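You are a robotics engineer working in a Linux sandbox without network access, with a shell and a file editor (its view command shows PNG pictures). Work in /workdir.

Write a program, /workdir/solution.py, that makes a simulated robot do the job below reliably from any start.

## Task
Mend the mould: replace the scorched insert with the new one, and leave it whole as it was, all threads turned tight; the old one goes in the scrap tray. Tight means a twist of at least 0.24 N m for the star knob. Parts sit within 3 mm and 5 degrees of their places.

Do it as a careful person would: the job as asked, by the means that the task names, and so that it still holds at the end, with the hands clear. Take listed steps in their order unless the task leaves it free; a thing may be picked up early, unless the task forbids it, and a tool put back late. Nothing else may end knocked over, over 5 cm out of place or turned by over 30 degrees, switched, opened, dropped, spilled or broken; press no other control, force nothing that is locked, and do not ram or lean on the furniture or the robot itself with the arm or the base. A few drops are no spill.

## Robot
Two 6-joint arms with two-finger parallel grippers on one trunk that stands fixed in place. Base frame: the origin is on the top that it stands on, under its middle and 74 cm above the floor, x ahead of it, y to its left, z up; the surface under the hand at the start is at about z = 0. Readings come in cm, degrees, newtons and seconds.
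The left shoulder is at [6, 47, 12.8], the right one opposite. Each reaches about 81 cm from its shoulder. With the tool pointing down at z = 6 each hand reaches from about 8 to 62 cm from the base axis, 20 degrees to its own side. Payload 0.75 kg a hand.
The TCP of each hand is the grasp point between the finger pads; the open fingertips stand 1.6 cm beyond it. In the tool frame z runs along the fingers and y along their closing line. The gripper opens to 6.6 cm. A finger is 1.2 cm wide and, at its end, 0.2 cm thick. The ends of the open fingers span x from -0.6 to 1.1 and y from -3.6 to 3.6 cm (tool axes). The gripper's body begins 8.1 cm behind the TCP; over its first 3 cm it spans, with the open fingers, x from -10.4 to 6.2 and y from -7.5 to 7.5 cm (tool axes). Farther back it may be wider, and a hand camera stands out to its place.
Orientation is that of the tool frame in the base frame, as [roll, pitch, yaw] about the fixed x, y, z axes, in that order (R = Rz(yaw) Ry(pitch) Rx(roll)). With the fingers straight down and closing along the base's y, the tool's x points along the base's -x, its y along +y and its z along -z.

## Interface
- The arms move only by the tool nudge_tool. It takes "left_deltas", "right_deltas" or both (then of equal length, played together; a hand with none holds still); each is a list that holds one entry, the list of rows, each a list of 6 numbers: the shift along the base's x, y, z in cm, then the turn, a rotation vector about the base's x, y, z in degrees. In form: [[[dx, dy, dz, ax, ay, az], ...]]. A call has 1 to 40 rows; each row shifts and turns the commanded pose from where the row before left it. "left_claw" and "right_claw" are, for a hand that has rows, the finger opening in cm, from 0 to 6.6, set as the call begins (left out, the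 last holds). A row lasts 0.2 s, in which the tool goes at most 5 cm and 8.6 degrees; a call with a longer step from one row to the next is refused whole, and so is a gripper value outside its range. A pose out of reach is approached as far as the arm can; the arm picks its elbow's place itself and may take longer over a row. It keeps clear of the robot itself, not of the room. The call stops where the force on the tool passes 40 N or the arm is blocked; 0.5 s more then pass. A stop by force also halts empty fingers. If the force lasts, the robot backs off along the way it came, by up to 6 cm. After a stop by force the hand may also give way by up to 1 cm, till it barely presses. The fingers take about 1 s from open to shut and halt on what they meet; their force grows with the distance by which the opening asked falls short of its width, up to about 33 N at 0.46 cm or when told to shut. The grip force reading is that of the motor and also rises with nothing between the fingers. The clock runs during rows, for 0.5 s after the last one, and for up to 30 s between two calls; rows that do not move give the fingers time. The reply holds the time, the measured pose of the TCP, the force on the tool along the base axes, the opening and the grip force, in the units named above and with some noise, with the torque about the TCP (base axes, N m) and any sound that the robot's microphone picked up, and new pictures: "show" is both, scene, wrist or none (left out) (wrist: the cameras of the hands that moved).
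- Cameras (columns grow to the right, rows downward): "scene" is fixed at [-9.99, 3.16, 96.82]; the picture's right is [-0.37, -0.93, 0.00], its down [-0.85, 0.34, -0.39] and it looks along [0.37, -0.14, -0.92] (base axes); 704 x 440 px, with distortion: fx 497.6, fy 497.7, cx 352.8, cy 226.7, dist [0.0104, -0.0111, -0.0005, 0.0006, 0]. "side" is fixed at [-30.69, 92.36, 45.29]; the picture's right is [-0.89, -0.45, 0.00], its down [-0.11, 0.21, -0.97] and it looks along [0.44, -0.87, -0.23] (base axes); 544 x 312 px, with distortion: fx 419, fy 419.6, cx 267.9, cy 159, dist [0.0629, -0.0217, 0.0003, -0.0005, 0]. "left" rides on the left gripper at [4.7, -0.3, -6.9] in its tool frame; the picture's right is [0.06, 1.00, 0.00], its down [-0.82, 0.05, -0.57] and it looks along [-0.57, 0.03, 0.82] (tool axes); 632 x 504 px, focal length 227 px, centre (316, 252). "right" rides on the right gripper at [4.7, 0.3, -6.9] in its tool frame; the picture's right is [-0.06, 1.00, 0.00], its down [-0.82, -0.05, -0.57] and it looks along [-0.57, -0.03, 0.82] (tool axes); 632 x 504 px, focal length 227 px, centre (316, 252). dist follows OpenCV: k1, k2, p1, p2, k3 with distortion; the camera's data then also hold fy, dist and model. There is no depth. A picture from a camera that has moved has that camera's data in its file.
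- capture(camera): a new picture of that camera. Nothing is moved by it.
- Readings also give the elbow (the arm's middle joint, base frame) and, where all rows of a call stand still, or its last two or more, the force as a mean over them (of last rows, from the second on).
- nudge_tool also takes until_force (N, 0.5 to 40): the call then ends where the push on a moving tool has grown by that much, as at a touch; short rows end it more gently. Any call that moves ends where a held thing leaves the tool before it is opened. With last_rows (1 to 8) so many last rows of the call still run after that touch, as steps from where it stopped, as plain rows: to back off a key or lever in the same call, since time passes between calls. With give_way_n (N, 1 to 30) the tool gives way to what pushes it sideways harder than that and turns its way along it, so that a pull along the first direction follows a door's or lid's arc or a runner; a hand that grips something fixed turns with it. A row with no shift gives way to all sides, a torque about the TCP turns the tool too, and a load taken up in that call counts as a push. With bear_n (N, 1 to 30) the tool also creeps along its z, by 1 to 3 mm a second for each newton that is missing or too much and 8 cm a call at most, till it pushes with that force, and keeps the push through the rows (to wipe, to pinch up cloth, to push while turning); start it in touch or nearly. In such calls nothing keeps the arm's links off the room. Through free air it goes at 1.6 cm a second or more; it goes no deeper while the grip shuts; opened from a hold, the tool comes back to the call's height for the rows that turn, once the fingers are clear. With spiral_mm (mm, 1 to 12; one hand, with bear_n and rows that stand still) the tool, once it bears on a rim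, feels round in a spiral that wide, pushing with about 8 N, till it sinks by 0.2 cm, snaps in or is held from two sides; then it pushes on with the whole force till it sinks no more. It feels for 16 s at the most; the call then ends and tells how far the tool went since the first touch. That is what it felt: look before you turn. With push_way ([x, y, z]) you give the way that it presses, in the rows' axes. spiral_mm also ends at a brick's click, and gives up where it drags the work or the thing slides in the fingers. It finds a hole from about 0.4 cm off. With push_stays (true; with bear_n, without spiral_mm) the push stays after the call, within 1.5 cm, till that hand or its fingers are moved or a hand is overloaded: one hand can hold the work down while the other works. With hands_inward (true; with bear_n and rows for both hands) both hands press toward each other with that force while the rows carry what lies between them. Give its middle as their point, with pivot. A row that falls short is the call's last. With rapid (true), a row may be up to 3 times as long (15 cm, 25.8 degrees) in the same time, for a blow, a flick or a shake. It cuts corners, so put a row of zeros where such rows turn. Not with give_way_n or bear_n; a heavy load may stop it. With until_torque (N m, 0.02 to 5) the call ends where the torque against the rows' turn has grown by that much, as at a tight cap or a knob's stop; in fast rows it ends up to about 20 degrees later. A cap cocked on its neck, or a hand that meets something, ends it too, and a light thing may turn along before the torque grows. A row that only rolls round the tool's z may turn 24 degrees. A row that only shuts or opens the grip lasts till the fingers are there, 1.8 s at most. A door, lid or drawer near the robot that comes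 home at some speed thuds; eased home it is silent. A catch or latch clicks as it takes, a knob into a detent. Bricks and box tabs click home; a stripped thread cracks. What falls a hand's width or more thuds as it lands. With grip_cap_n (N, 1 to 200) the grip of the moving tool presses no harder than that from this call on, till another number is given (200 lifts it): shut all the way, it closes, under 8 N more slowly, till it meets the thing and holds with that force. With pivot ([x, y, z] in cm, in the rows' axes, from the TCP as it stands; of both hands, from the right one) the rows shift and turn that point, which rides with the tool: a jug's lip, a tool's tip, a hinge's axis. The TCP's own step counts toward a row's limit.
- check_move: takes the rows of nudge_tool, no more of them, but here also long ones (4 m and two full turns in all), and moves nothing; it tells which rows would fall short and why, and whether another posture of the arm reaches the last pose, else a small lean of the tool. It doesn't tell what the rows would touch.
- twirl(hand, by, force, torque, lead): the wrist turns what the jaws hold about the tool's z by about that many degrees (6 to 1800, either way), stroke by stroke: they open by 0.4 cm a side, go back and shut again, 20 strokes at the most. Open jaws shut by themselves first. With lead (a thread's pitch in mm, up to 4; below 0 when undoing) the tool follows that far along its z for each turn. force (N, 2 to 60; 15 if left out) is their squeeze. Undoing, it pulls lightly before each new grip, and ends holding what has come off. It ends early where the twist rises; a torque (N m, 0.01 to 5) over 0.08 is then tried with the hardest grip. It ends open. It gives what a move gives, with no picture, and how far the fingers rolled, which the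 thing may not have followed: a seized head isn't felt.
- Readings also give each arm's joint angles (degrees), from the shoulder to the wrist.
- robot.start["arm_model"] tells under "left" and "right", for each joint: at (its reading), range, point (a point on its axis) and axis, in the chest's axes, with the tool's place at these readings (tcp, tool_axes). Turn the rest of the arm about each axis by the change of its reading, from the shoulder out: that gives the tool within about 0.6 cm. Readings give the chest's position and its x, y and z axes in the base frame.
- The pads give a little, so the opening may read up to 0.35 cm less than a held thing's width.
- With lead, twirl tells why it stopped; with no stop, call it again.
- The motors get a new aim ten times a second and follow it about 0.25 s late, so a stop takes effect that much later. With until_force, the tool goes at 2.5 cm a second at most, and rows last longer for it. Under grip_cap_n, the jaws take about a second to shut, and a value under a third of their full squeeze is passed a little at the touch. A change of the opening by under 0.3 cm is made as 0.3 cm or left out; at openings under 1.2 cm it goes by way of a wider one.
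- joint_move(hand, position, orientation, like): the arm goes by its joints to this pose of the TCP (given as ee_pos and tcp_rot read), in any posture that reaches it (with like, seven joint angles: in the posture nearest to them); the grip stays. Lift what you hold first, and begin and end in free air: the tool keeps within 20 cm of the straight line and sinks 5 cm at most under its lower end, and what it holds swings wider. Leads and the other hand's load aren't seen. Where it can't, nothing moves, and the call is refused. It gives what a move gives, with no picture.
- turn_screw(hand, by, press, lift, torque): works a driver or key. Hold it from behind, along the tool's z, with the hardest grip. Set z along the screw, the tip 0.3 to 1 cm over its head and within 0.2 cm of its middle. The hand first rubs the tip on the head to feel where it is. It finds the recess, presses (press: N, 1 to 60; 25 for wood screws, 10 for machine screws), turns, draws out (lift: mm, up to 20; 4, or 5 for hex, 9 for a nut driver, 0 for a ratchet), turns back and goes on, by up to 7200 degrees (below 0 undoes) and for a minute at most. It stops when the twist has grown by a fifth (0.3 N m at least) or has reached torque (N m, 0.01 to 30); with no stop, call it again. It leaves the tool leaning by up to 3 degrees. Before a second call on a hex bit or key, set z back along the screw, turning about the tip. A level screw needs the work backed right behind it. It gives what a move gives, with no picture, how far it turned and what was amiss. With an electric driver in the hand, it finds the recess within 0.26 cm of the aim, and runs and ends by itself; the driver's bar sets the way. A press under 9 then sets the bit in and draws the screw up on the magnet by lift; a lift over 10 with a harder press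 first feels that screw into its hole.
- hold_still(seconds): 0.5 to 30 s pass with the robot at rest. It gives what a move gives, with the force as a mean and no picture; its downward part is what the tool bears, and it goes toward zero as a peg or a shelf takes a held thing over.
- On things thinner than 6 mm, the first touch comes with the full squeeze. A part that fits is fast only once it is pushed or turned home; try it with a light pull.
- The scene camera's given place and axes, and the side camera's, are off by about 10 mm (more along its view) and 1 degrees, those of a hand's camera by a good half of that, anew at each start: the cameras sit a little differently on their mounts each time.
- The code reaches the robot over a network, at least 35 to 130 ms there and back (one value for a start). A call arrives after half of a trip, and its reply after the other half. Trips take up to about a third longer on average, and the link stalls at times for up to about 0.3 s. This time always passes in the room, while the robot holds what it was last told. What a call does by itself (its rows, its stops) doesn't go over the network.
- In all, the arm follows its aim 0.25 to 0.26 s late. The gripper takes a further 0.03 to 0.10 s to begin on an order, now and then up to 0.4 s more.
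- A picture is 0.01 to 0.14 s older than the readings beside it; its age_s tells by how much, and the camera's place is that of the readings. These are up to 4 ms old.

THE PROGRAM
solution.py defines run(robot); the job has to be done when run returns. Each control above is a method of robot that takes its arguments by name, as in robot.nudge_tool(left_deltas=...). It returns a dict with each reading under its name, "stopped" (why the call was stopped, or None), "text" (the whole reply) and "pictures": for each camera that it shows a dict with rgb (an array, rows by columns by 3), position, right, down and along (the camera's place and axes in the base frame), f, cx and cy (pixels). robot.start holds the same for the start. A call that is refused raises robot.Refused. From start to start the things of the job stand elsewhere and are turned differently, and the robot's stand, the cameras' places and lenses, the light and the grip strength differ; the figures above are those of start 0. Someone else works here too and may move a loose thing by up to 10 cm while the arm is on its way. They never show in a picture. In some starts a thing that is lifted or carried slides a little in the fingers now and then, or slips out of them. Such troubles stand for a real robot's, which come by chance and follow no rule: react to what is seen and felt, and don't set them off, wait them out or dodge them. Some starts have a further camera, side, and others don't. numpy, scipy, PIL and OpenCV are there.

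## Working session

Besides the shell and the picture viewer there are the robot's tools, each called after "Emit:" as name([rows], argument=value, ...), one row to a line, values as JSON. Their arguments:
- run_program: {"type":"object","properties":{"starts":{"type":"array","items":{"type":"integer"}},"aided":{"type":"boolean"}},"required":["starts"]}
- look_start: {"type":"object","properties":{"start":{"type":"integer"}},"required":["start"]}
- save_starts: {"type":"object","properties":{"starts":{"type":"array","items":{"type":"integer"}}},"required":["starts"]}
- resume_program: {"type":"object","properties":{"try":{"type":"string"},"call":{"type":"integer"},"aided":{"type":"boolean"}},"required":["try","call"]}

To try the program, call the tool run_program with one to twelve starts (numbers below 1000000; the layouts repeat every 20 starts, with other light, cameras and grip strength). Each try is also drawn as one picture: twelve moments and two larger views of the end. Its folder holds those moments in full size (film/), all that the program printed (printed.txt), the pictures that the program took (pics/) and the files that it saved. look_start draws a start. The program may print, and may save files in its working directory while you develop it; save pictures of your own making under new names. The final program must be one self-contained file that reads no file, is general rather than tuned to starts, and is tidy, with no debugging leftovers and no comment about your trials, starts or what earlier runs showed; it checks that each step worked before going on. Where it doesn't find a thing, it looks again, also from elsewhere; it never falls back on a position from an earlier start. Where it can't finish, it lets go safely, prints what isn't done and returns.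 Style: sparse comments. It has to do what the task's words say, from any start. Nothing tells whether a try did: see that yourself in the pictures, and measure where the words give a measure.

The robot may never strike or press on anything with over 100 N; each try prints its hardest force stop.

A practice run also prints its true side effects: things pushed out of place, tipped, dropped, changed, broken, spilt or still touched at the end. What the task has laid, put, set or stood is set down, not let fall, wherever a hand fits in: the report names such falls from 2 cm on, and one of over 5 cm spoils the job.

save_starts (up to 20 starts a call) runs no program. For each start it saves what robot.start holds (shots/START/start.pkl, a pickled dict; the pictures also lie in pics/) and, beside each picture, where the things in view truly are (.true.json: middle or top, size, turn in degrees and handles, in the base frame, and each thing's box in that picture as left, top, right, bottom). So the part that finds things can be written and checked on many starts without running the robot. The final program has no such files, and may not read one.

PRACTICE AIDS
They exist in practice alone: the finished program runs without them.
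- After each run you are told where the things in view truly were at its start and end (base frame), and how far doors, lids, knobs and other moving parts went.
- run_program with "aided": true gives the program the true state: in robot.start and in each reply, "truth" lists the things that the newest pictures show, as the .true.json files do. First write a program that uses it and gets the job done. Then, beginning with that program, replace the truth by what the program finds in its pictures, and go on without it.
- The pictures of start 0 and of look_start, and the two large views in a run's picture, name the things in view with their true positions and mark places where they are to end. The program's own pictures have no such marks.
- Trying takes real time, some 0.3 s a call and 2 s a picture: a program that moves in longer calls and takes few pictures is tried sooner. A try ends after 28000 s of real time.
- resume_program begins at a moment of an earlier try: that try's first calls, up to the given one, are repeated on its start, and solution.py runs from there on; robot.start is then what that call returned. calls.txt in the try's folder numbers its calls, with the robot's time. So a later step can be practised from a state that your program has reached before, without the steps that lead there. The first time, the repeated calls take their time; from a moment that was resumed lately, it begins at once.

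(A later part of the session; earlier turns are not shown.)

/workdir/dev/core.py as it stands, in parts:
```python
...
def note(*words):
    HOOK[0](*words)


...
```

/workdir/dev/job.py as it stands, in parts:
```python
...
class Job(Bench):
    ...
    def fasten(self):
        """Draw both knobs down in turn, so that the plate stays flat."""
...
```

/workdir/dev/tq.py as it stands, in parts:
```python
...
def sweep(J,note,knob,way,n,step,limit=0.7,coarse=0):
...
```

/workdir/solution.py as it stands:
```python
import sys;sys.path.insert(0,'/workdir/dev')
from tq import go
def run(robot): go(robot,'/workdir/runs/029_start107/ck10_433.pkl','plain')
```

```bash
cd /workdir; grep -E -A1 "sweep|tighten" runs/034_start107/log.txt | grep -vE "travel|^--|settled"| sed 's/np.float64//g; s/,)/)/g'; cp dev/final_031.py solution.py
```

```text
 491   817 sweep left -1 friction -0.02 yaw0 (-168.0, 6.4) end (-55.0, 6.3) 
    (grip,(-0.0),(-167.0,6.4)) (coarse,(-0.01),(53.0,6.4)) (6,(-0.06)) (3,(-0.06)) (-1,(-0.03),(42.0,6.4)) (-5,(-0.08)) (-10,(-0.11)) (-13,(-0.0),(30.0,6.4)) (-18,(-0.03)) (-21,(-0.02)) (-25,(-0.03),(18.0,6.4)) (-30,(-0.07)) (-34,(-0.04)) (-37,(-0.06),(6.0,6.3)) (-41,(-0.02)) (-45,(-0.06)) (-49,(-0.05),(-6.0,6.3)) (-53,(-0.05)) (-57,(-0.05)) (-61,(-0.02),(-18.0,6.3)) (-65,(-0.08)) (-69,(-0.15)) (-73,(-0.18),(-30.0,6.3)) (-77,(-0.21)) (-81,(-0.31)) (-84,(-0.37),(-41.0,6.3)) (-88,(-0.42)) (-92,(-0.47)) (-95,(-0.57),(-50.0,6.3)) (-99,(-0.6)) (-103,(-0.67),(-55.0,6.3))
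 533   869 sweep right -1 friction -0.03 yaw0 (-95.0, 6.4) end (79.0, 6.3) 
    (grip,(0.0),(-95.0,6.4)) (coarse,(-0.22),(136.0,6.4)) (6,(-0.26)) (2,(-0.28)) (-2,(-0.27),(125.0,6.4)) (-5,(-0.33)) (-9,(-0.29)) (-13,(-0.34),(114.0,6.4)) (-18,(-0.37)) (-22,(-0.37)) (-25,(-0.43),(103.0,6.3)) (-29,(-0.36)) (-33,(-0.45)) (-37,(-0.48),(92.0,6.3)) (-41,(-0.51)) (-45,(-0.53)) (-49,(-0.54),(81.0,6.3)) (-53,(-0.6),(78.0,6.3))
 553   896 sweep left -1 friction 0.02 yaw0 (-55.0, 6.3) end (-55.0, 6.3) 
    (grip,(-0.04),(-55.0,6.3)) (79,(-0.62),(-55.0,6.3))
 575   926 sweep right -1 friction 0.01 yaw0 (79.0, 6.3) end (75.0, 6.3) 
    (grip,(0.02),(79.0,6.3)) (129,(-0.51)) (125,(-0.6)) (121,(-0.61),(71.0,6.3))
 597   958 sweep left 1 friction -0.01 yaw0 (-55.0, 6.3) end (-53.0, 6.3) 
    (grip,(0.05),(-55.0,6.3)) (-97,(0.47)) (-95,(0.65)) (-94,(0.79),(-53.0,6.3))
 648  1017 sweep right 1 friction 0.06 yaw0 (75.0, 6.3) end (119.0, 6.4) 
    (grip,(-0.01),(75.0,6.3)) (-54,(0.38)) (-52,(0.5)) (-50,(0.38),(79.0,6.3)) (-48,(0.5)) (-46,(0.44)) (-44,(0.46),(85.0,6.3)) (-42,(0.39)) (-40,(0.44)) (-38,(0.44),(91.0,6.3)) (-36,(0.4)) (-33,(0.38)) (-31,(0.36),(97.0,6.3)) (-30,(0.37)) (-28,(0.35)) (-25,(0.32),(103.0,6.3)) (-24,(0.36)) (-21,(0.32)) (-19,(0.29),(109.0,6.4)) (-17,(0.29)) (-15,(0.3)) (-13,(0.25),(115.0,6.4)) (-11,(0.26)) (-9,(0.29)) (-7,(0.25),(121.0,6.4))
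```

```bash
cd /workdir; cat >> dev/tq.py <<'E'
    if what=='second':
        t=job.Job.tighten
        job.Job.tighten=lambda s,k,torque,back=0: t(s,k,0.5 if torque>.3 else torque,back)
        J.fasten()
        sweep(J,note,b,1,9,2);sweep(J,note,b,-1,30,4,1.0);sweep(J,note,a,-1,12,4,1.2)
        note('text',J.arms[0].reply['text'][-300:])
E
printf "import sys;sys.path.insert(0,'/workdir/dev')\nfrom tq import go\ndef run(robot): go(robot,'/workdir/runs/029_start107/ck10_433.pkl','second')\n" > solution.py
```

```text
(no output)
```

Emit:
resume_program(try="029_start107", call=433, aided=true)

```text
start 107: the program ran to its end; ended at 1011 s after 214 calls; force stops 0; side effects: none; picture: runs/035_start107/film.png
truly, at the start (base frame, cm): insert middle [15.7, -5.0, 1.2], turned -132.0 degrees; mould top plate middle [26.0, -1.0, 5.6], turned -90.0 degrees; star knob middle [26.0, 6.4, 6.3], turned -90.0 degrees; star knob middle [26.0, -8.4, 6.3], turned -90.0 degrees; scrap tray top [17.2, -26.5, 0.4], turned -173.0 degrees; leaflet middle [47.1, -13.2, 13.3], turned -90.0 degrees; mould bolster middle [26.0, -1.0, 3.1], turned -90.0 degrees; scrap tray middle [17.2, -26.5, 1.4], turned -173.0 degrees; stock jar middle [61.8, -44.0, 5.5], turned 130.0 degrees
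truly, at the end (base frame, cm): mould top plate middle [26.1, -0.9, 5.6], turned -90.0 degrees; star knob middle [26.0, 6.5, 6.4], turned 0.0 degrees; star knob middle [26.0, -8.3, 6.3], turned 16.0 degrees; scorched insert middle [17.1, -26.4, 1.6], turned -83.0 degrees; scrap tray top [17.2, -26.5, 0.4], turned -173.0 degrees; mould bolster middle [26.0, -0.9, 3.1], turned -90.0 degrees; scrap tray middle [17.2, -26.5, 1.4], turned -173.0 degrees; leaflet middle [47.1, -13.2, 13.3], turned -90.0 degrees
```

```bash
cd /workdir; cp dev/final_031.py solution.py; ls dev runs | head -100; grep -E -A1 "sweep|tighten|text" runs/035_start107/log.txt | grep -vE "travel|^--|settled" | sed 's/np.float64//g' | cut -c1-600 | head -80
```

```text
dev:
W.pkl
__pycache__
a1.py
a2.py
b1.pkl
b1.py
b2.pkl
b2.py
b3.pkl
b3.py
build.py
conv.py
core.py
core_old.py
core_v1.py
core_v2.py
core_v3.py
data.py
dbg.py
drift.py
drive.py
exp.py
f0.py
f1.pkl
f1.py
final.py
final_031.py
fl0.pkl
job.py
job_v1.py
job_v2.py
job_v3.py
kin.py
lay.py
lg.py
mess.py
mont.py
off.py
plot.py
rect.py
refine.py
rep.py
sub.py
t1.py
t10.py
t11.py
t2.py
t3.py
t4.py
t5.py
t6.py
t7.py
t8.py
t9.py
tq.py
vis0.py
wrong.py

runs:
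002_start0
003_start0
003_start14
003_start17
003_start2
003_start5
003_start9
005_start0
005_start2
006_start0
007_start0
008_start0
009_start0
010_start0
011_start0
012_start0
013_start0
014_start1
015_start43
015_start45
016_start40
016_start41
016_start42
016_start44
016_start46
016_start47
016_start48
016_start49
016_start50
017_start51
017_start52
017_start53
017_start54
017_start55
017_start56
017_start57
017_start58
017_start59
018_start60
018_start61
 468   788 tighten right 264 0.04 3.14 [0.08, 0.05, 0.04, 0.08, 0.05, 0.07, 0.05, 0.03, 0.05, 0.08, 0.07, 0.08, 0.08, 0.05, 0.05, 0.07, 0.11, 0.05, 0.04, 0.05, 0.07, 0.05, 0.08, 0.12, 0.13, 0.14, 0.15, 0.16, 0.17, 0.2]
 504   832 tighten left 180 0.03 2.98 [0.09, 0.05, 0.07, 0.07, 0.1, 0.06, 0.03, -0.01, 0.07, 0.07, 0.04, 0.04, 0.07, 0.05, 0.08, 0.05, 0.11, 0.14, 0.15, 0.17, 0.2]
 529   865 tighten right 40 0.06 3.06 [0.15, 0.18, 0.25, 0.27, 0.4, 0.35, 0.46, 0.45, 0.5, 0.6]
 547   892 tighten left 12 0.01 2.98 [0.42, 0.46, 0.52]
 563   916 tighten right 4 -0.02 2.98 [0.49]
 583   938 sweep right 1 friction 0.03 yaw0 (44.0, 6.3) end (60.0, 6.3) 
    (grip,(-0.02),(44.0,6.3)) (-83,(0.42),) (-81,(0.44),) (-79,(0.41),(48.0,6.3)) (-77,(0.39),) (-75,(0.35),) (-73,(0.38),(54.0,6.3)) (-71,(0.3),) (-68,(0.32),) (-66,(0.29),(60.0,6.3))
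 613   970 sweep right -1 friction 0.00 yaw0 (60.0, 6.3) end (16.0, 6.3) 
    (grip,(0.02),(60.0,6.3)) (110,(-0.38),) (106,(-0.4),) (102,(-0.47),(51.0,6.3)) (98,(-0.47),) (94,(-0.55),) (91,(-0.6),(41.0,6.3)) (87,(-0.65),) (83,(-0.71),) (79,(-0.69),(33.0,6.3)) (75,(-0.68),) (70,(-0.5),) (67,(-0.75),(30.0,6.3)) (64,(-0.84),) (60,(-0.88),) (56,(-0.96),(19.0,6.3)) (52,(-1.02),(15.0,6.3))
 647  1011 sweep left -1 friction -0.02 yaw0 (11.0, 6.4) end (0.0, 6.4) 
    (grip,(0.02),(11.0,6.4)) (145,(-0.53),) (142,(-0.76),) (138,(-0.8),(9.0,6.4)) (134,(-0.75),) (130,(-0.73),) (126,(-0.71),(8.0,6.4)) (122,(-0.65),) (119,(-0.98),) (115,(-0.99),(1.0,6.4)) (109,(-0.47),) (105,(-0.59),) (102,(-0.58),(0.0,6.4))
 647  1011 text gripper_width: 4.39
right_grip_force: 0.0
```

```bash
cd /workdir; cat dev/tq.py; sed -n 1,700p dev/final.py
```

```text
"""Practice only: twist against true angle."""
from drive import *
def true_yaw(J,arm,knob):
    arm.look();p=J.pose_of(knob)[:3,3]
    t=[x for x in arm.reply.get('truth',[]) if x['name']=='star knob' and norm(x['centre'][:2]-p[:2])<2]
    return (t[0]['yaw'],t[0]['centre'][2]) if t else None
def sweep(J,note,knob,way,n,step,limit=0.7,coarse=0):
    arm=J.arms_at(J.pose_of(knob))[0]
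    if norm(arm.pose[:3,3]-J.pose_of(knob)[:3,3]-[0,0,knob.grip])>1: J.close_in(arm,knob,0)
    start=(150 if way<0 else -100) if knob.phase is None else wrap(knob.phase-60*-way,180)+60*-way
    J.wind(arm,start-4*way);arm.roll(4*way);f=arm.twist
    y0=true_yaw(J,arm,knob);J.grip(arm,knob,3.1);out=[('grip',round(arm.twist,2),true_yaw(J,arm,knob))]
    if coarse: arm.roll(way*coarse);out.append(('coarse',round(arm.twist,2),true_yaw(J,arm,knob)))
    for k in range(n):
        arm.roll(way*step);tw=arm.twist;q=arm.q[5]*arm.side
        out.append((round(q),round(tw,2),true_yaw(J,arm,knob) if k%3==2 or abs(tw)>limit else ''))
        if abs(tw)>limit or abs(q)>160: break
    arm.roll(-arm.twist*15);knob.phase=arm.q[5]*arm.side;arm.claw(4.4)
    note('sweep',arm.name,way,'friction',f,'yaw0',y0,'end',true_yaw(J,arm,knob),'\n   ',' '.join(str(o).replace("'",'').replace(' ','') for o in out))
def go(robot,load,what):
    J=pickle.load(open(load,'rb'));R=J.arms[0].robot;R.__init__(robot,R.n);note=hook(R,J);a,b=J.knobs
    if what=='found':
        for k in (a,b): sweep(J,note,k,1,24,2)
    if what=='left':
        J.fasten()
        for k in (a,b): sweep(J,note,k,1,24,2)
    if what=='plain':
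        for k in (a,b): sweep(J,note,k,-1,40,4,.6,140)
        for k in (a,b): sweep(J,note,k,-1,20,4,.6)
        for k in (a,b): sweep(J,note,k,1,24,2)
    if what=='second':
        t=job.Job.tighten
        job.Job.tighten=lambda s,k,torque,back=0: t(s,k,0.5 if torque>.3 else torque,back)
        J.fasten()
        sweep(J,note,b,1,9,2);sweep(J,note,b,-1,30,4,1.0);sweep(J,note,a,-1,12,4,1.2)
        note('text',J.arms[0].reply['text'][-300:])
from contextlib import suppress

import cv2
import numpy as np
from scipy import ndimage
from scipy.spatial import ConvexHull
from scipy.spatial.transform import Rotation

inv = np.linalg.inv
norm = np.linalg.norm


# ---------------------------------------------------------------- poses (cm, degrees)

def rot(vector):
    return Rotation.from_rotvec(vector, degrees=True).as_matrix()


def turn_of(R):
    return Rotation.from_matrix(R).as_rotvec(degrees=True)


def frame(p=(0, 0, 0), R=None):
    T = np.eye(4)
    T[:3, 3] = p
    if R is not None:
        T[:3, :3] = R
    return T


def twist(x):
    return frame(x[:3], rot(x[3:]))


def untwist(T):
    return np.r_[T[:3, 3], turn_of(T[:3, :3])]


def upright(x, y, z=0.0, yaw=0.0):
    return frame([x, y, z], rot([0, 0, yaw]))


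def hand_down(p, yaw, lean=0.0):
    """Fingers down; at yaw 0 they close along y and the camera looks ahead."""
    return frame(p, rot([0, 0, yaw]) @ rot([0, 180 + lean, 0]))


def apply(T, points):
    return np.asarray(points, float) @ T[:3, :3].T + T[:3, 3]


def shifted(T, by):
    return frame(T[:3, 3] + by, T[:3, :3])


def gap(A, B):
    """Shift and turn, in base axes, that take pose A to pose B."""
    return np.r_[B[:3, 3] - A[:3, 3], turn_of(B[:3, :3] @ A[:3, :3].T)]


def moved(T, x):
    return frame(T[:3, 3] + x[:3], rot(x[3:]) @ T[:3, :3])


def yaw_of(T):
    return np.degrees(np.arctan2(-T[0, 1], T[1, 1]))


def tilt_of(T):
    return np.degrees(np.arccos(np.clip(T[2, 2], -1, 1)))


def wrap(angle, period=360.0):
    return (angle + period / 2) % period - period / 2


# ---------------------------------------------------------------- shapes

class Prism:
    """An outline drawn up from z0 to z1."""

    def __init__(self, outline, z0, z1, smooth=False, step=0.3):
        self.outline, self.z0, self.z1, self.smooth, self.step = np.array(outline, float), z0, z1, smooth, step
        self.corners = np.vstack([np.c_[self.outline, np.full(len(outline), z)] for z in (z0, z1)])
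        self.planes, self.solid = planes_of(self.corners), z1 > z0 + 0.02

    def edges(self, eye):
        """Points and directions of the edges that face the eye."""
        a = self.outline
        along = np.roll(a, -1, 0) - a
        length = norm(along, axis=1)
        along = along / length[:, None]
        offset = ((eye[:2] - a) * np.c_[along[:, 1], -along[:, 0]]).sum(1)
        front = offset > 0
        span = np.arctan2(eye[2] - self.z0, offset) - np.arctan2(eye[2] - self.z1, offset)
        wide = front & (span > 0.014)
        count = np.maximum(1, (length / self.step).astype(int))
        side = np.repeat(np.arange(len(a)), count)
        share = (np.arange(len(side)) - np.repeat(np.cumsum(count) - count, count) + 0.5) / count[side]
        xy = a[side] + along[side] * (length[side] * share)[:, None]
        flat = np.c_[along[side], np.zeros(len(side))]
        top = front[side] | (eye[2] > self.z1)
        foot = wide[side] | (eye[2] < self.z0)
        points = [np.c_[xy, np.full(len(xy), self.z1)][top], np.c_[xy, np.full(len(xy), self.z0)][foot]]
        ways = [flat[top], flat[foot]]
        posts = (front != np.roll(front, 1)) if self.smooth else (wide | np.roll(wide, 1))
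        n = max(1, int((self.z1 - self.z0) / self.step))
        for corner in a[posts]:
            points.append(np.c_[np.tile(corner, (n, 1)), self.z0 + (np.arange(n) + 0.5) / n * (self.z1 - self.z0)])
            ways.append(np.tile([0, 0, 1.0], (n, 1)))
        return np.vstack(points), np.vstack(ways)


def planes_of(corners):
    return np.unique(np.round(ConvexHull(corners).equations, 6), axis=0)


def box(x, y, z0, z1, at=(0, 0), step=0.3):
    return Prism(np.array([[-1, -1], [1, -1], [1, 1], [-1, 1]]) * [x / 2, y / 2] + at, z0, z1, step=step)


def disc(radius, z0, z1, at=(0, 0), n=24, lobe=0.0):
    a = np.arange(n) * 2 * np.pi / n
    r = radius + lobe * np.cos(6 * a)
    return Prism(np.c_[r * np.cos(a), r * np.sin(a)] + at, z0, z1, smooth=True)


def ring(radius, z, at=(0, 0), n=16):
    return disc(radius, z - 0.01, z, at, n)


def placed(shape, T):
    return [Prism(p.outline @ T[:2, :2].T + T[:2, 3], p.z0 + T[2, 3], p.z1 + T[2, 3], p.smooth) for p in shape]


def bodies(shape, T):
    return [(T, prism) for prism in shape]


def distance_to(blocks, points):
    """How far the nearest of the points lies outside all these bodies."""
    heights = (apply(inv(T), points) @ prism.planes[:, :3].T + prism.planes[:, 3] for T, prism in blocks)
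    return min((height.max(1).min() for height in heights), default=np.inf)


def hidden(points, eye, planes, grow):
    """Which points have the convex body, grown by a margin, between them and the eye."""
    start = planes[:, :3] @ eye + planes[:, 3] - grow
    slope = (points - eye) @ planes[:, :3].T
    with np.errstate(divide='ignore', invalid='ignore'):
        t = -start / slope
    return np.where(slope < 0, t, 0).max(1).clip(0) < np.where(slope > 0, t, 1).min(1).clip(None, 1)


# Silhouette edges of one finger, from its inner face outward: ends, samples, bright side.
FINGER_EDGES = [
    ([0.643, 0.009, 1.568], [-0.117, -0.003, 1.545], 4, 1),
    ([0.855, 0.225, 1.390], [1.620, 1.880, -2.399], 14, -1),
    ([-0.255, 0.035, 1.274], [-2.513, 0.649, -4.921], 20, 1),
    ([0.508, 0.428, -1.894], [0.950, 0.616, -4.114], 8, 1),
    ([0.952, 0.615, -4.273], [1.596, 0.698, -4.968], 8, 1),
    ([-0.291, 1.238, -1.586], [-0.935, 2.001, -3.193], 8, -1),
    ([0.593, 0.762, -5.567], [1.699, 0.781, -5.562], 8, -1),
]
FINGER_BODY = np.array([[0.8, 0, 1.6], [-0.25, 0, 1.6], [0.8, 0.2, 1.6], [-0.25, 0.2, 1.6], [1.65, 1.95, -2.4],
                        [-1.5, 2, -3], [-2.6, 0.55, -5], [1.2, 0.45, -5], [1.9, 4.2, -4.4], [-2, 4.2, -4.4],
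                        [1.9, 4.2, -7], [-2.6, 0.6, -7]])

# Sections of a finger: z, least and greatest x, thickness.
FINGER_SECTIONS = [(1.6, -0.3, 0.8, 0.2), (1.2, -0.4, 0.9, 0.35), (0.8, -0.55, 1.0, 0.55), (0.3, -0.7, 1.1, 0.8),
                   (-0.3, -0.9, 1.25, 1.1), (-1, -1.1, 1.4, 1.4), (-1.7, -1.3, 1.55, 1.75), (-2.4, -1.5, 1.7, 2.1),
                   (-3.4, -2, 1.8, 3.1), (-4.4, -2.6, 1.9, 4.2)]
FINGER_POINTS = np.array([[x, side * out, z] for z, x0, x1, thickness in FINGER_SECTIONS
                          for side in (1, -1) for x in (x0, (x0 + x1) / 2, x1) for out in (0.01, thickness)])
HAND_BODY = np.array([[x, y, z] for z in (-8.1, -11) for x in np.linspace(-10.4, 6.2, 7)
                      for y in np.linspace(-7.5, 7.5, 5)]
                     + [[x, y, z] for z in (-15, -20) for x in (-5, 5) for y in (-5, 5)] + [[0, 0, -5], [5.5, 0, -6]])


def finger_points(opening):
    return FINGER_POINTS + np.sign(FINGER_POINTS) * [0, opening / 2, 0]


STUDS, POCKETS = (7.4, -7.4), (4.2, 1.4, -1.4, -4.2)
POCKET_FLOOR, POCKET_RIM, PLATE_SEAT, KNOB_SEAT, STUD_TOP = 1.4, 2.6, 3.8, 5.25, 6.1
PITCH, THREAD, TRAY_FLOOR = 0.125, 2160, 0.4
BOLSTER = [box(9, 19, 0, POCKET_RIM)]
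RIMS = [box(3.1, 2.3, POCKET_RIM - 0.01, POCKET_RIM, (0, y)) for y in POCKETS]
STUD = [disc(0.5, POCKET_RIM, 4.9, n=12), disc(0.4, 4.9, STUD_TOP - 0.05, n=12)]
INSERT = [box(2.2, 3.0, 0, 2.4, step=0.15), ring(0.5, 2.4, (0, 0.8)), ring(0.5, 2.4, (0, -0.8))]
PLATE = [box(5.6, 18.4, 0, 1.45), disc(1.35, 1.45, 3.53), ring(1.21, 3.7, n=24), ring(0.475, 3.7, n=12),
         ring(0.56, 1.45, (0, STUDS[0])), ring(0.56, 1.45, (0, STUDS[1]))]
KNOB = [disc(1.585, 1.05, 2.05, n=60, lobe=0.1), disc(0.98, 0, 1.05), disc(0.51, 2.24, 2.25, n=6)]
ROUND_KNOB = [disc(1.6, 1.05, 2.05), disc(0.98, 0, 1.05)]
TRAY_RIM = [box(11.8, 8.8, 2.79, 2.8)]
TRAY = ([box(11.8, 8.8, 0, TRAY_FLOOR)] + [box(11.8, 0.7, 0, 2.8, (0, y)) for y in (-4.05, 4.05)]
        + [box(0.7, 8.8, 0, 2.8, (x, 0)) for x in (-5.55, 5.55)])


# ---------------------------------------------------------------- pictures

SLIDE = 60


class View:
    """A picture with its camera pose and the bodies that may hide things in it."""

    def __init__(self, picture):
        self.rgb, self.f, self.maps = picture['rgb'], picture['f'], None
        self.centre = np.array([picture['cx'], picture['cy']]) - 0.5
        self.size = np.array(self.rgb.shape[1::-1])
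        axes = np.array([picture['right'], picture['down'], picture['along']]).T
        self.pose = frame(picture['position'], Rotation.from_matrix(axes).as_matrix())
        tone = np.log(cv2.GaussianBlur(self.rgb.astype(np.float32), (0, 0), 1.2) + 8)
        self.tone = np.dstack([tone.mean(2), tone[..., 0] - tone[..., 2], tone[..., 1] - tone[..., 2]])
        colour = cv2.GaussianBlur(self.rgb.astype(np.float32), (0, 0), 0.7)
        r, g, b = colour.transpose(2, 0, 1)
        light = colour.mean(2) + 25
        self.features = np.dstack([np.log(light), (b - r) / light, (g - (r + b) / 2) / light])

    def place(self, tool, mount):
        body = FINGER_BODY + [0, self.opening / 2, 0]
        self.tool, self.pose = tool, tool @ mount
        self.fingers = [(tool, planes_of(body * [1, s, 1])) for s in (1, -1)]

    def pixels(self, local):
        return local[..., :2] / np.maximum(local[..., 2:], 0.1) * self.f + self.centre

    def project(self, points):
        return self.pixels(apply(inv(self.pose), points))

    def rays(self, uv):
        uv = np.asarray(uv, float)
        return np.concatenate([(uv - self.centre) / self.f, np.ones(uv.shape[:-1] + (1,))], -1) @ self.pose[:3, :3].T

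    def on_level(self, uv, z):
        ray, eye = self.rays(uv), self.pose[:3, 3]
        return eye + ray * ((z - eye[2]) / np.minimum(ray[..., 2:], -1e-3))

    def sees(self, points, blocks=(), margin=5):
        """Which base-frame points lie in the picture with nothing known before them."""
        local = apply(inv(self.pose), points)
        uv = self.pixels(local)
        ok = (local[:, 2] > 2) & (uv > margin).all(1) & (uv < self.size - 1 - margin).all(1)
        for T, planes in self.fingers + [(T, prism.planes) for T, prism in blocks if prism.solid]:
            back = inv(T)
            ok[ok] = ~hidden(apply(back, points[ok]), apply(back, self.pose[:3, 3]), planes, 0.12)
        return ok

    def tones(self, points, blocks=()):
        """Brightness, redness and greenness at these points; nan where they are not seen."""
        flat = points.reshape(-1, 3)
        seen = self.sees(flat, blocks)
        u, v = np.round(self.project(flat[seen])).astype(int).T
        tones = np.full(flat.shape, np.nan)
        tones[seen] = self.tone[v, u]
        return tones.reshape(points.shape)

    def across(self, uv, normal, reach):
        """Change of the features along each normal, in half-pixel steps."""
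        d = np.arange(-reach - 1, reach + 1.01, 0.5)
        tangent = np.c_[-normal[:, 1], normal[:, 0]]
        total = 0
        for k in (-1.5, 0, 1.5):
            at = ((uv + k * tangent)[:, None] + d[None, :, None] * normal[:, None]).astype(np.float32)
            total = total + cv2.remap(self.features, at[..., 0], at[..., 1], cv2.INTER_LINEAR,
                                      borderMode=cv2.BORDER_REPLICATE)
        return d[2:-2], (total[:, 3:-1] - total[:, 1:-3]) / 3


def seen_edges(view, shape, T, blocks):
    eye = apply(inv(T), view.pose[:3, 3])
    edges = [prism.edges(eye) for prism in shape]
    points, ways = (np.vstack(part) for part in zip(*edges))
    owner = np.repeat(np.arange(len(shape)), [len(e[0]) for e in edges])
    ok = view.sees(apply(T, points), blocks)
    for k, prism in enumerate(shape):
        if prism.solid:
            test = ok & (owner != k)
            ok[test] = ~hidden(points[test], eye, prism.planes, -0.01)
    return points[ok], ways[ok]


def edge_normals(project, points, ways):
    uv = project(points)
    tangent = project(points + 0.01 * ways) - uv
    tangent /= norm(tangent, axis=1)[:, None] + 1e-12
    return uv, np.c_[tangent[:, 1], -tangent[:, 0]]


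def nearest_peak(d, change, sigma):
    strength = (change / (change + 0.06)) ** 2
    peak = np.zeros_like(strength)
    peak[:, 1:-1] = (change[:, 1:-1] >= change[:, 2:]) & (change[:, 1:-1] > change[:, :-2])
    score = peak * strength * np.exp(-0.5 * (d / sigma) ** 2)
    k, i = np.clip(score.argmax(1), 1, len(d) - 2), np.arange(len(change))
    a, b, c = change[i, k - 1], change[i, k], change[i, k + 1]
    return d[k] + 0.25 * np.clip((c - a) / np.maximum(2 * b - a - c, 1e-6), -1, 1), strength[i, k] * (score[i, k] > 0)


def robust_step(J, offset, weight, sigma, prior, x):
    step = np.zeros(len(x))
    for _ in range(6):
        w = weight / (1 + ((offset - J @ step) / (0.5 * sigma)) ** 2) / sigma ** 2
        H = J.T @ (J * w[:, None]) + prior
        step = np.linalg.solve(H, J.T @ (w * offset) - prior @ x)
    return step, float((weight * (abs(offset - J @ step) < 1)).mean())


class Fit:
    def __init__(self, pose, match=0.0, count=0, cost=0.0):
        self.pose, self.match, self.count = pose, match, count
        self.cost, self.support = cost, (match - 0.15) * count
        self.score = 0.2 * match * min(count, 200) - 3 * np.log1p(cost / 6)
< truncated lines 351-433 >
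...s = cv2.dilate(scores, np.ones((2 * slack + 1,) * 2))
            total, length = total + scores[shift[:, 1] + reach, shift[:, 0] + reach], length + count
        found.append((total.max() / length ** 0.5, shifted(T, offsets[total.argmax()])))
    return [T for _, T in sorted(found, key=lambda pair: -pair[0])]


def best_fit(view, shape, guess, spread, reach, poses=None, blocks=(), about=None, tries=3):
    starts = slide_shape(view, shape, poses or [guess], reach, blocks)[:tries]
    return max((fit_shape(view, shape, guess, spread, blocks, start, about) for start in [guess] + starts),
               key=lambda fit: fit.score)


def fit_mount(views, nominal):
    """The hand camera's true place in the tool frame, from the open fingers' outlines."""
    spread = np.array([0.6, 0.5, 0.6, 0.3, 0.3, 0.3])
    share = np.concatenate([(np.arange(n) + 0.5) / n for _, _, n, _ in FINGER_EDGES])
    a, b, _, bright = (np.repeat(part, [e[2] for e in FINGER_EDGES], 0) for part in zip(*FINGER_EDGES))
    mirror = np.array([1, -1, 1])
    ways = np.vstack([(b - a) * mirror, b - a])

    def outline(view):
        points = a + share[:, None] * (b - a) + [0, view.opening / 2, 0]
        return np.vstack([points * mirror, points])

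    def normals(view, x):
        uv, normal = edge_normals(lambda P: view.pixels(apply(inv(moved(nominal, x)), P)), outline(view), ways)
        return uv, normal * np.r_[bright, -bright][:, None]

    view = views[0]
    light = cv2.GaussianBlur(view.features[..., 0], (0, 0), 2.5)
    grid = np.mgrid[-1.8:1.9:0.2, -1.6:1.7:0.2, -1.8:1.9:0.3].reshape(3, -1).T
    uv = view.pixels((outline(view) - nominal[:3, 3] - grid[:, None]) @ nominal[:3, :3])
    normal = normals(view, np.zeros(6))[1]
    out, into = (np.clip(uv + k * normal, 0, view.size - 1).astype(int) for k in (4, -4))
    contrast = np.clip(light[out[..., 1], out[..., 0]] - light[into[..., 1], into[..., 0]], -0.3, 0.3).mean(1)
    x = np.r_[grid[contrast.argmax()], 0, 0, 0]
    for sigma in (6, 4, 3, 2, 1.5, 1, 1):
        J, offset, weight = [], [], []
        for view in views:
            uv, normal = normals(view, x)
            d, change = view.across(uv, normal, int(2.5 * sigma + 1))
            at, strength = nearest_peak(d, 0.5 * np.maximum(change[..., 0], 0), sigma)
            J.append(np.array([((normals(view, x + 1e-3 * e)[0] - uv) * normal).sum(1) for e in np.eye(6)]).T * 1e3)
            offset.append(at)
            weight.append(strength * ((uv > 4) & (uv < view.size - 5)).all(1))
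        step, match = robust_step(np.vstack(J), np.concatenate(offset), np.concatenate(weight), sigma,
                                  np.diag(spread ** -2), x)
        x = x + step
    return moved(nominal, x), match


# ---------------------------------------------------------------- arms

class Chain:
    """Kinematics of one arm."""
    JOINTS = [0, 1, 3, 4, 5, 6]

    def __init__(self, model, chest):
        self.zero = np.array(model['at'])[self.JOINTS]
        self.limits = np.array(model['range'])[self.JOINTS]
        self.points = apply(chest, np.array(model['point'])[self.JOINTS])
        axes = np.array(model['axis'])[self.JOINTS] @ chest[:3, :3].T
        self.axes = axes / norm(axes, axis=1)[:, None]
        self.tool = chest @ frame(model['tcp'], Rotation.from_matrix(np.array(model['tool_axes']).T).as_matrix())

    def forward(self, q):
        T, axes, points = np.eye(4), [], []
        for axis, point, R in zip(self.axes, self.points, rot(self.axes * (q - self.zero)[:, None])):
            axes.append(T[:3, :3] @ axis)
            points.append(apply(T, point))
            T = T @ frame(point - R @ point, R)
        T = T @ self.tool
        return T, np.c_[np.radians(np.cross(axes, T[:3, 3] - np.array(points))), axes].T

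    def solve(self, goal, q):
        """Joint angles for the pose, near q; None if it is out of reach."""
        for _ in range(60):
            T, J = self.forward(q)
            miss = gap(T, goal)
            if abs(miss).max() < 2e-3:
                return q
            step = J.T @ np.linalg.solve(J @ J.T + 1e-5 * np.eye(6), miss)
            q = q + step * min(1, 15 / abs(step).max())
        return None


class Trouble(Exception):
    pass


class Arm:
    """One arm. `read` is what its motors tell, `pose` where the hand truly is."""
    LEAST = np.array([[-0.8, -1.5, -1.5, -0.6, -0.8, -0.8], [0.6, 2.5, 1.0, 0.5, 0.6, 0.6]])
    WIDTH = np.array([[0.1, 1.0, 0.3, 0.05, 0.15, 0.1], [0.6, 4.5, 1.6, 0.4, 0.9, 0.7]])

    def __init__(self, robot, name):
        start = robot.start
        self.robot, self.name, self.side = robot, name, 1 if name == 'left' else -1
        self.chain = Chain(start['arm_model'][name], frame(start['chest position'], np.array(start['chest axes']).T))
        self.error = np.zeros(6)
        self.take(start)
        self.command, self.aimed, self.meant, self.home = self.read, self.q, self.q, self.q
        self.least, self.width = np.array([[-0.1, 0.15, -0.25, -0.05, -0.1, -0.15], [0.3, 2.6, 1.0, 0.15, 0.5, 0.3]])
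        self.drag, self.synced, self.parked = {1: 3.3, -1: 2.0}, False, False
        self.held, self.hold, self.gripped, self.weight, self.bare, self.located = None, None, 0.0, 0.0, None, False
        s, self.rest = self.side, hand_down([18, 33 * self.side, 20], -30 * self.side)
        axes = np.array([[0.06 * s, 0.998, 0], [-0.8165, 0.049 * s, -0.5753], [-0.5742, 0.0345 * s, 0.818]]).T
        self.mount = frame([4.7, -0.3 * s, -6.87], Rotation.from_matrix(axes).as_matrix())

    def take(self, reply):
        value = lambda key: reply[self.name + '_' + key]
        self.reply = reply
        self.read = frame(value('ee_pos'), Rotation.from_euler('xyz', value('tcp_rot'), degrees=True).as_matrix())
        angles = np.array(value('joint angles'))[Chain.JOINTS]
        exact = self.chain.solve(self.read, angles)
        self.q = angles if exact is None else exact
        self.opening = value('gripper_width')
        self.force = np.array(reply.get(self.name + '_mean force', value('contact_force')))
        self.twist = np.array(value('moment')) @ self.read[:3, 2]
        # The upward push as the shoulder feels it at the wrist, free of the elbow's friction.
        lever = self.chain.forward(self.q)[1][:, 1]
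        lever = lever[:3] - np.cross(np.radians(lever[3:]), 20 * self.read[:3, 2])
        self.push = lever @ self.force / lever[2]
        return reply

    @property
    def pose(self):
        return moved(self.read, self.error)

    def reading_for(self, pose):
        return frame(pose[:3, 3] - self.error[:3], rot(-self.error[3:]) @ pose[:3, :3])

    def look(self):
        reply = self.robot.nudge_tool(show='wrist', **{self.name + '_deltas': [[[0.0] * 6]]})
        view = View(self.take(reply)['pictures'][self.name])
        view.opening, view.arm, view.read = self.opening, self, self.read
        view.place(self.pose, self.mount)
        return view

    def send(self, rows, claw=None, **options):
        if claw is not None:
            options[self.name + '_claw'] = float(claw)
        for k in range(0, len(rows), 40):
            try:
                self.take(self.robot.nudge_tool(**{self.name + '_deltas': [rows[k:k + 40]]}, **options))
            except self.robot.Refused:
                self.unsync()
                raise Trouble('a move was refused')
            if self.reply['stopped']:
                self.unsync()
            if self.held and self.opening < self.gripped - 0.6:
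                raise self.let_go().missing('slipped out of the fingers')
            if self.reply['stopped']:
                return False
        return True

    def unsync(self):
        self.command, self.aimed, self.meant, self.synced = self.read, self.q, self.q, False

    def let_go(self):
        thing = self.held
        thing.pose, self.held, self.weight = self.pose @ self.hold, None, 0.0
        return thing

    def play(self, poses, still=1, **options):
        """Command the readings in turn."""
        rows = []
        for pose in poses:
            step = gap(self.command, pose)
            n = int(max(norm(step[:3]) / 4.8, norm(step[3:]) / 8.3)) + 1
            rows += [list(map(float, step / n))] * n
            self.command = pose
        return self.send(rows + [[0.0] * 6] * still, **options)

    def sync(self):
        """Make the commanded pose known again, in free air."""
        if not self.synced:
            aimed = self.q - np.mean(self.lags(self.read), 0)
            T = self.chain.forward(aimed)[0]
            angles = Rotation.from_matrix(T[:3, :3]).as_euler('xyz', degrees=True)
            with suppress(self.robot.Refused):
                self.take(self.robot.joint_move(hand=self.name, position=T[:3, 3].tolist(), orientation=angles.tolist(),
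                                                like=np.insert(aimed, 2, 0).tolist()))
                self.command, self.aimed, self.meant, self.synced = T, aimed, self.q, True

    def reach(self, read, q):
        """Joint angles within their ranges for this reading, or None."""
        roll = turn_of(self.chain.forward(q)[0][:3, :3].T @ read[:3, :3])[2]
        q = self.chain.solve(read, q - [0, 0, 0, 0, 0, roll * self.side])
        if q is None:
            return None
        q = np.r_[q[:5], wrap(q[5])]
        within = ((q > self.chain.limits[:, 0] + 3) & (q < self.chain.limits[:, 1] - 3)).all()
        return q if within and q[4] > 15 and abs(q[3]) < 110 else None

    def reaches(self, pose, back=7):
        """Whether the hand gets there, and that far back from it, without stretching."""
        found = (self.reach(self.reading_for(pose @ frame([0, 0, -z])), self.home) for z in {0, back})
        return all(q is not None and 28 < q[2] < 150 and q[4] > 25 for q in found)

    def distance(self, pose):
        return norm(pose[:2, 3] - self.chain.points[1, :2])

    def facing(self, pose):
        """The yaw at which the last joint stands in the middle of its range there."""
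        return np.angle(complex(*(pose[:2, 3] - self.chain.points[1, :2])), deg=True)

    def path(self, goals, q, speed):
        """Joint angles along straight lines through true poses."""
        here, path = self.chain.forward(q)[0], []
        for goal in map(self.reading_for, goals):
            end = self.reach(goal, q)
            if end is None:
                raise Trouble('a place is out of reach')
            roll = np.array([0, 0, (q[5] - end[5]) * self.side])
            way = gap(here, goal @ frame(R=rot(-roll)))
            n = int(max(norm(way[:3]) / speed, (norm(way[3:]) + norm(roll)) / 7.5)) + 1
            for k in range(1, n + 1):
                q = self.chain.solve(moved(here, way * k / n) @ frame(R=rot(roll * k / n)), q)
                if q is None:
                    raise Trouble('a place is out of reach')
                path.append(q)
            here = goal
        return path

    def lags(self, pose):
        """How far each joint trails its command after turning up, and after turning down."""
        width, weight = self.width.copy(), self.weight
        width[1] *= (self.distance(pose) + 1.2 * weight) / 50
        low = self.least + [0, 0.2 * weight, 0, 0, 0, 0]
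        return low, low + width

    def go(self, *goals, speed=2.0, blind=False, **options):
        """Move through true poses, taking up each joint's play on the way.
        A blind move goes on from the last goal, wherever the hand has got to."""
        q = before = self.meant if blind else self.q
        lag, poses = q - self.aimed, []
        for after in self.path(goals, q, speed):
            last, q = after - q, after
            edge = np.where(last > 0, *self.lags(self.chain.forward(q)[0]))
            lag = lag + np.clip(abs(last) / 0.1, 0, 1) * (edge - lag)
            poses.append(self.chain.forward(q - lag)[0])
        self.aimed, self.meant = q - lag, q
        done = self.play(poses, **options)
        if done and not blind and self.resistance(-1) < 6:
            self.learn(self.q - before, last)
        return done

    def learn(self, travel, last):
        """After a free move each joint rests at one end of its play, against its friction."""
        lag, (low, high) = self.q - self.aimed, self.lags(self.read)
        way = np.sign(np.where((abs(travel).max() > 6) & (abs(last) > 0.15), last, travel * (abs(travel) > 0.2)))
        rate = np.array([0.4, 0.7, 0.5, 0.4, 0.4, 0.4])
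        up = rate * (lag - low) * ((way > 0) | (lag < low))
        down = rate * (lag - high) * ((way < 0) | (lag > high))
        self.least = np.clip(self.least + up, *self.LEAST)
        self.width = np.clip(self.width + (down - up * [1, 0, 1, 1, 1, 1]) * self.width / (high - low), *self.WIDTH)
        if abs(last[1]) > 0.3:
            way = -int(np.sign(last[1]))
            drag = -way * (self.push + self.weight) * self.distance(self.read) / 50
            self.drag[way] += 0.4 * (np.clip(drag, 0, 10) - self.drag[way])

    def shift(self, *steps):
        """Move by plain shifts, as far as the arm can."""
        self.play([shifted(self.command, way) for way in np.cumsum(steps, 0)])
        aimed = self.chain.solve(self.command, self.q)
        self.aimed, self.meant, self.synced = self.q if aimed is None else aimed, self.q, False

    def seek(self):
        """Feel round for a hole under the held part, and push it in."""
        self.relax()
        self.send([[0.0] * 6] * 2, bear_n=8, spiral_mm=3)
        self.unsync()

    def relax(self):
        """Stop pressing on whatever the hand touches, without moving."""
        low, high = self.lags(self.read)
        lag = np.clip(self.q - self.aimed, 0.8 * low + 0.2 * high, 0.2 * low + 0.8 * high)
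        self.aimed, self.meant = self.q - lag, self.q
        self.play([self.chain.forward(self.aimed)[0]])

    def resistance(self, way):
        """What holds the hand back on its way up (1) or down (-1), beyond weight and friction."""
        return -way * (self.push + self.weight) - self.drag[way] * 50 / self.distance(self.read)

    def feel(self, height, firm=4.5, step=0.2):
        """Creep straight up or down to this height; False if something holds the hand back first."""
        self.meant = self.q
        goal, way = self.pose, 1 if height > self.pose[2, 3] else -1
        for _ in range(int(abs(height - goal[2, 3]) / step) + 10):
            goal = shifted(goal, [0, 0, way * step])
            self.go(goal, blind=True, still=2)
            if self.resistance(way) > firm:
                break
            if way * (height - self.pose[2, 3]) < 0.05:
                return True
        return False

    def settle(self, goal, across=0.06, height=0.12, angle=0.8, tries=12):
        """Correct until the hand rests within the limits; the joints stick and slip."""
        learnt = self.least, self.width, dict(self.drag)
        for k in range(tries + 1):
            miss = gap(self.pose, goal)
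            ease = 1 + max(0, k - 5) / 6
```

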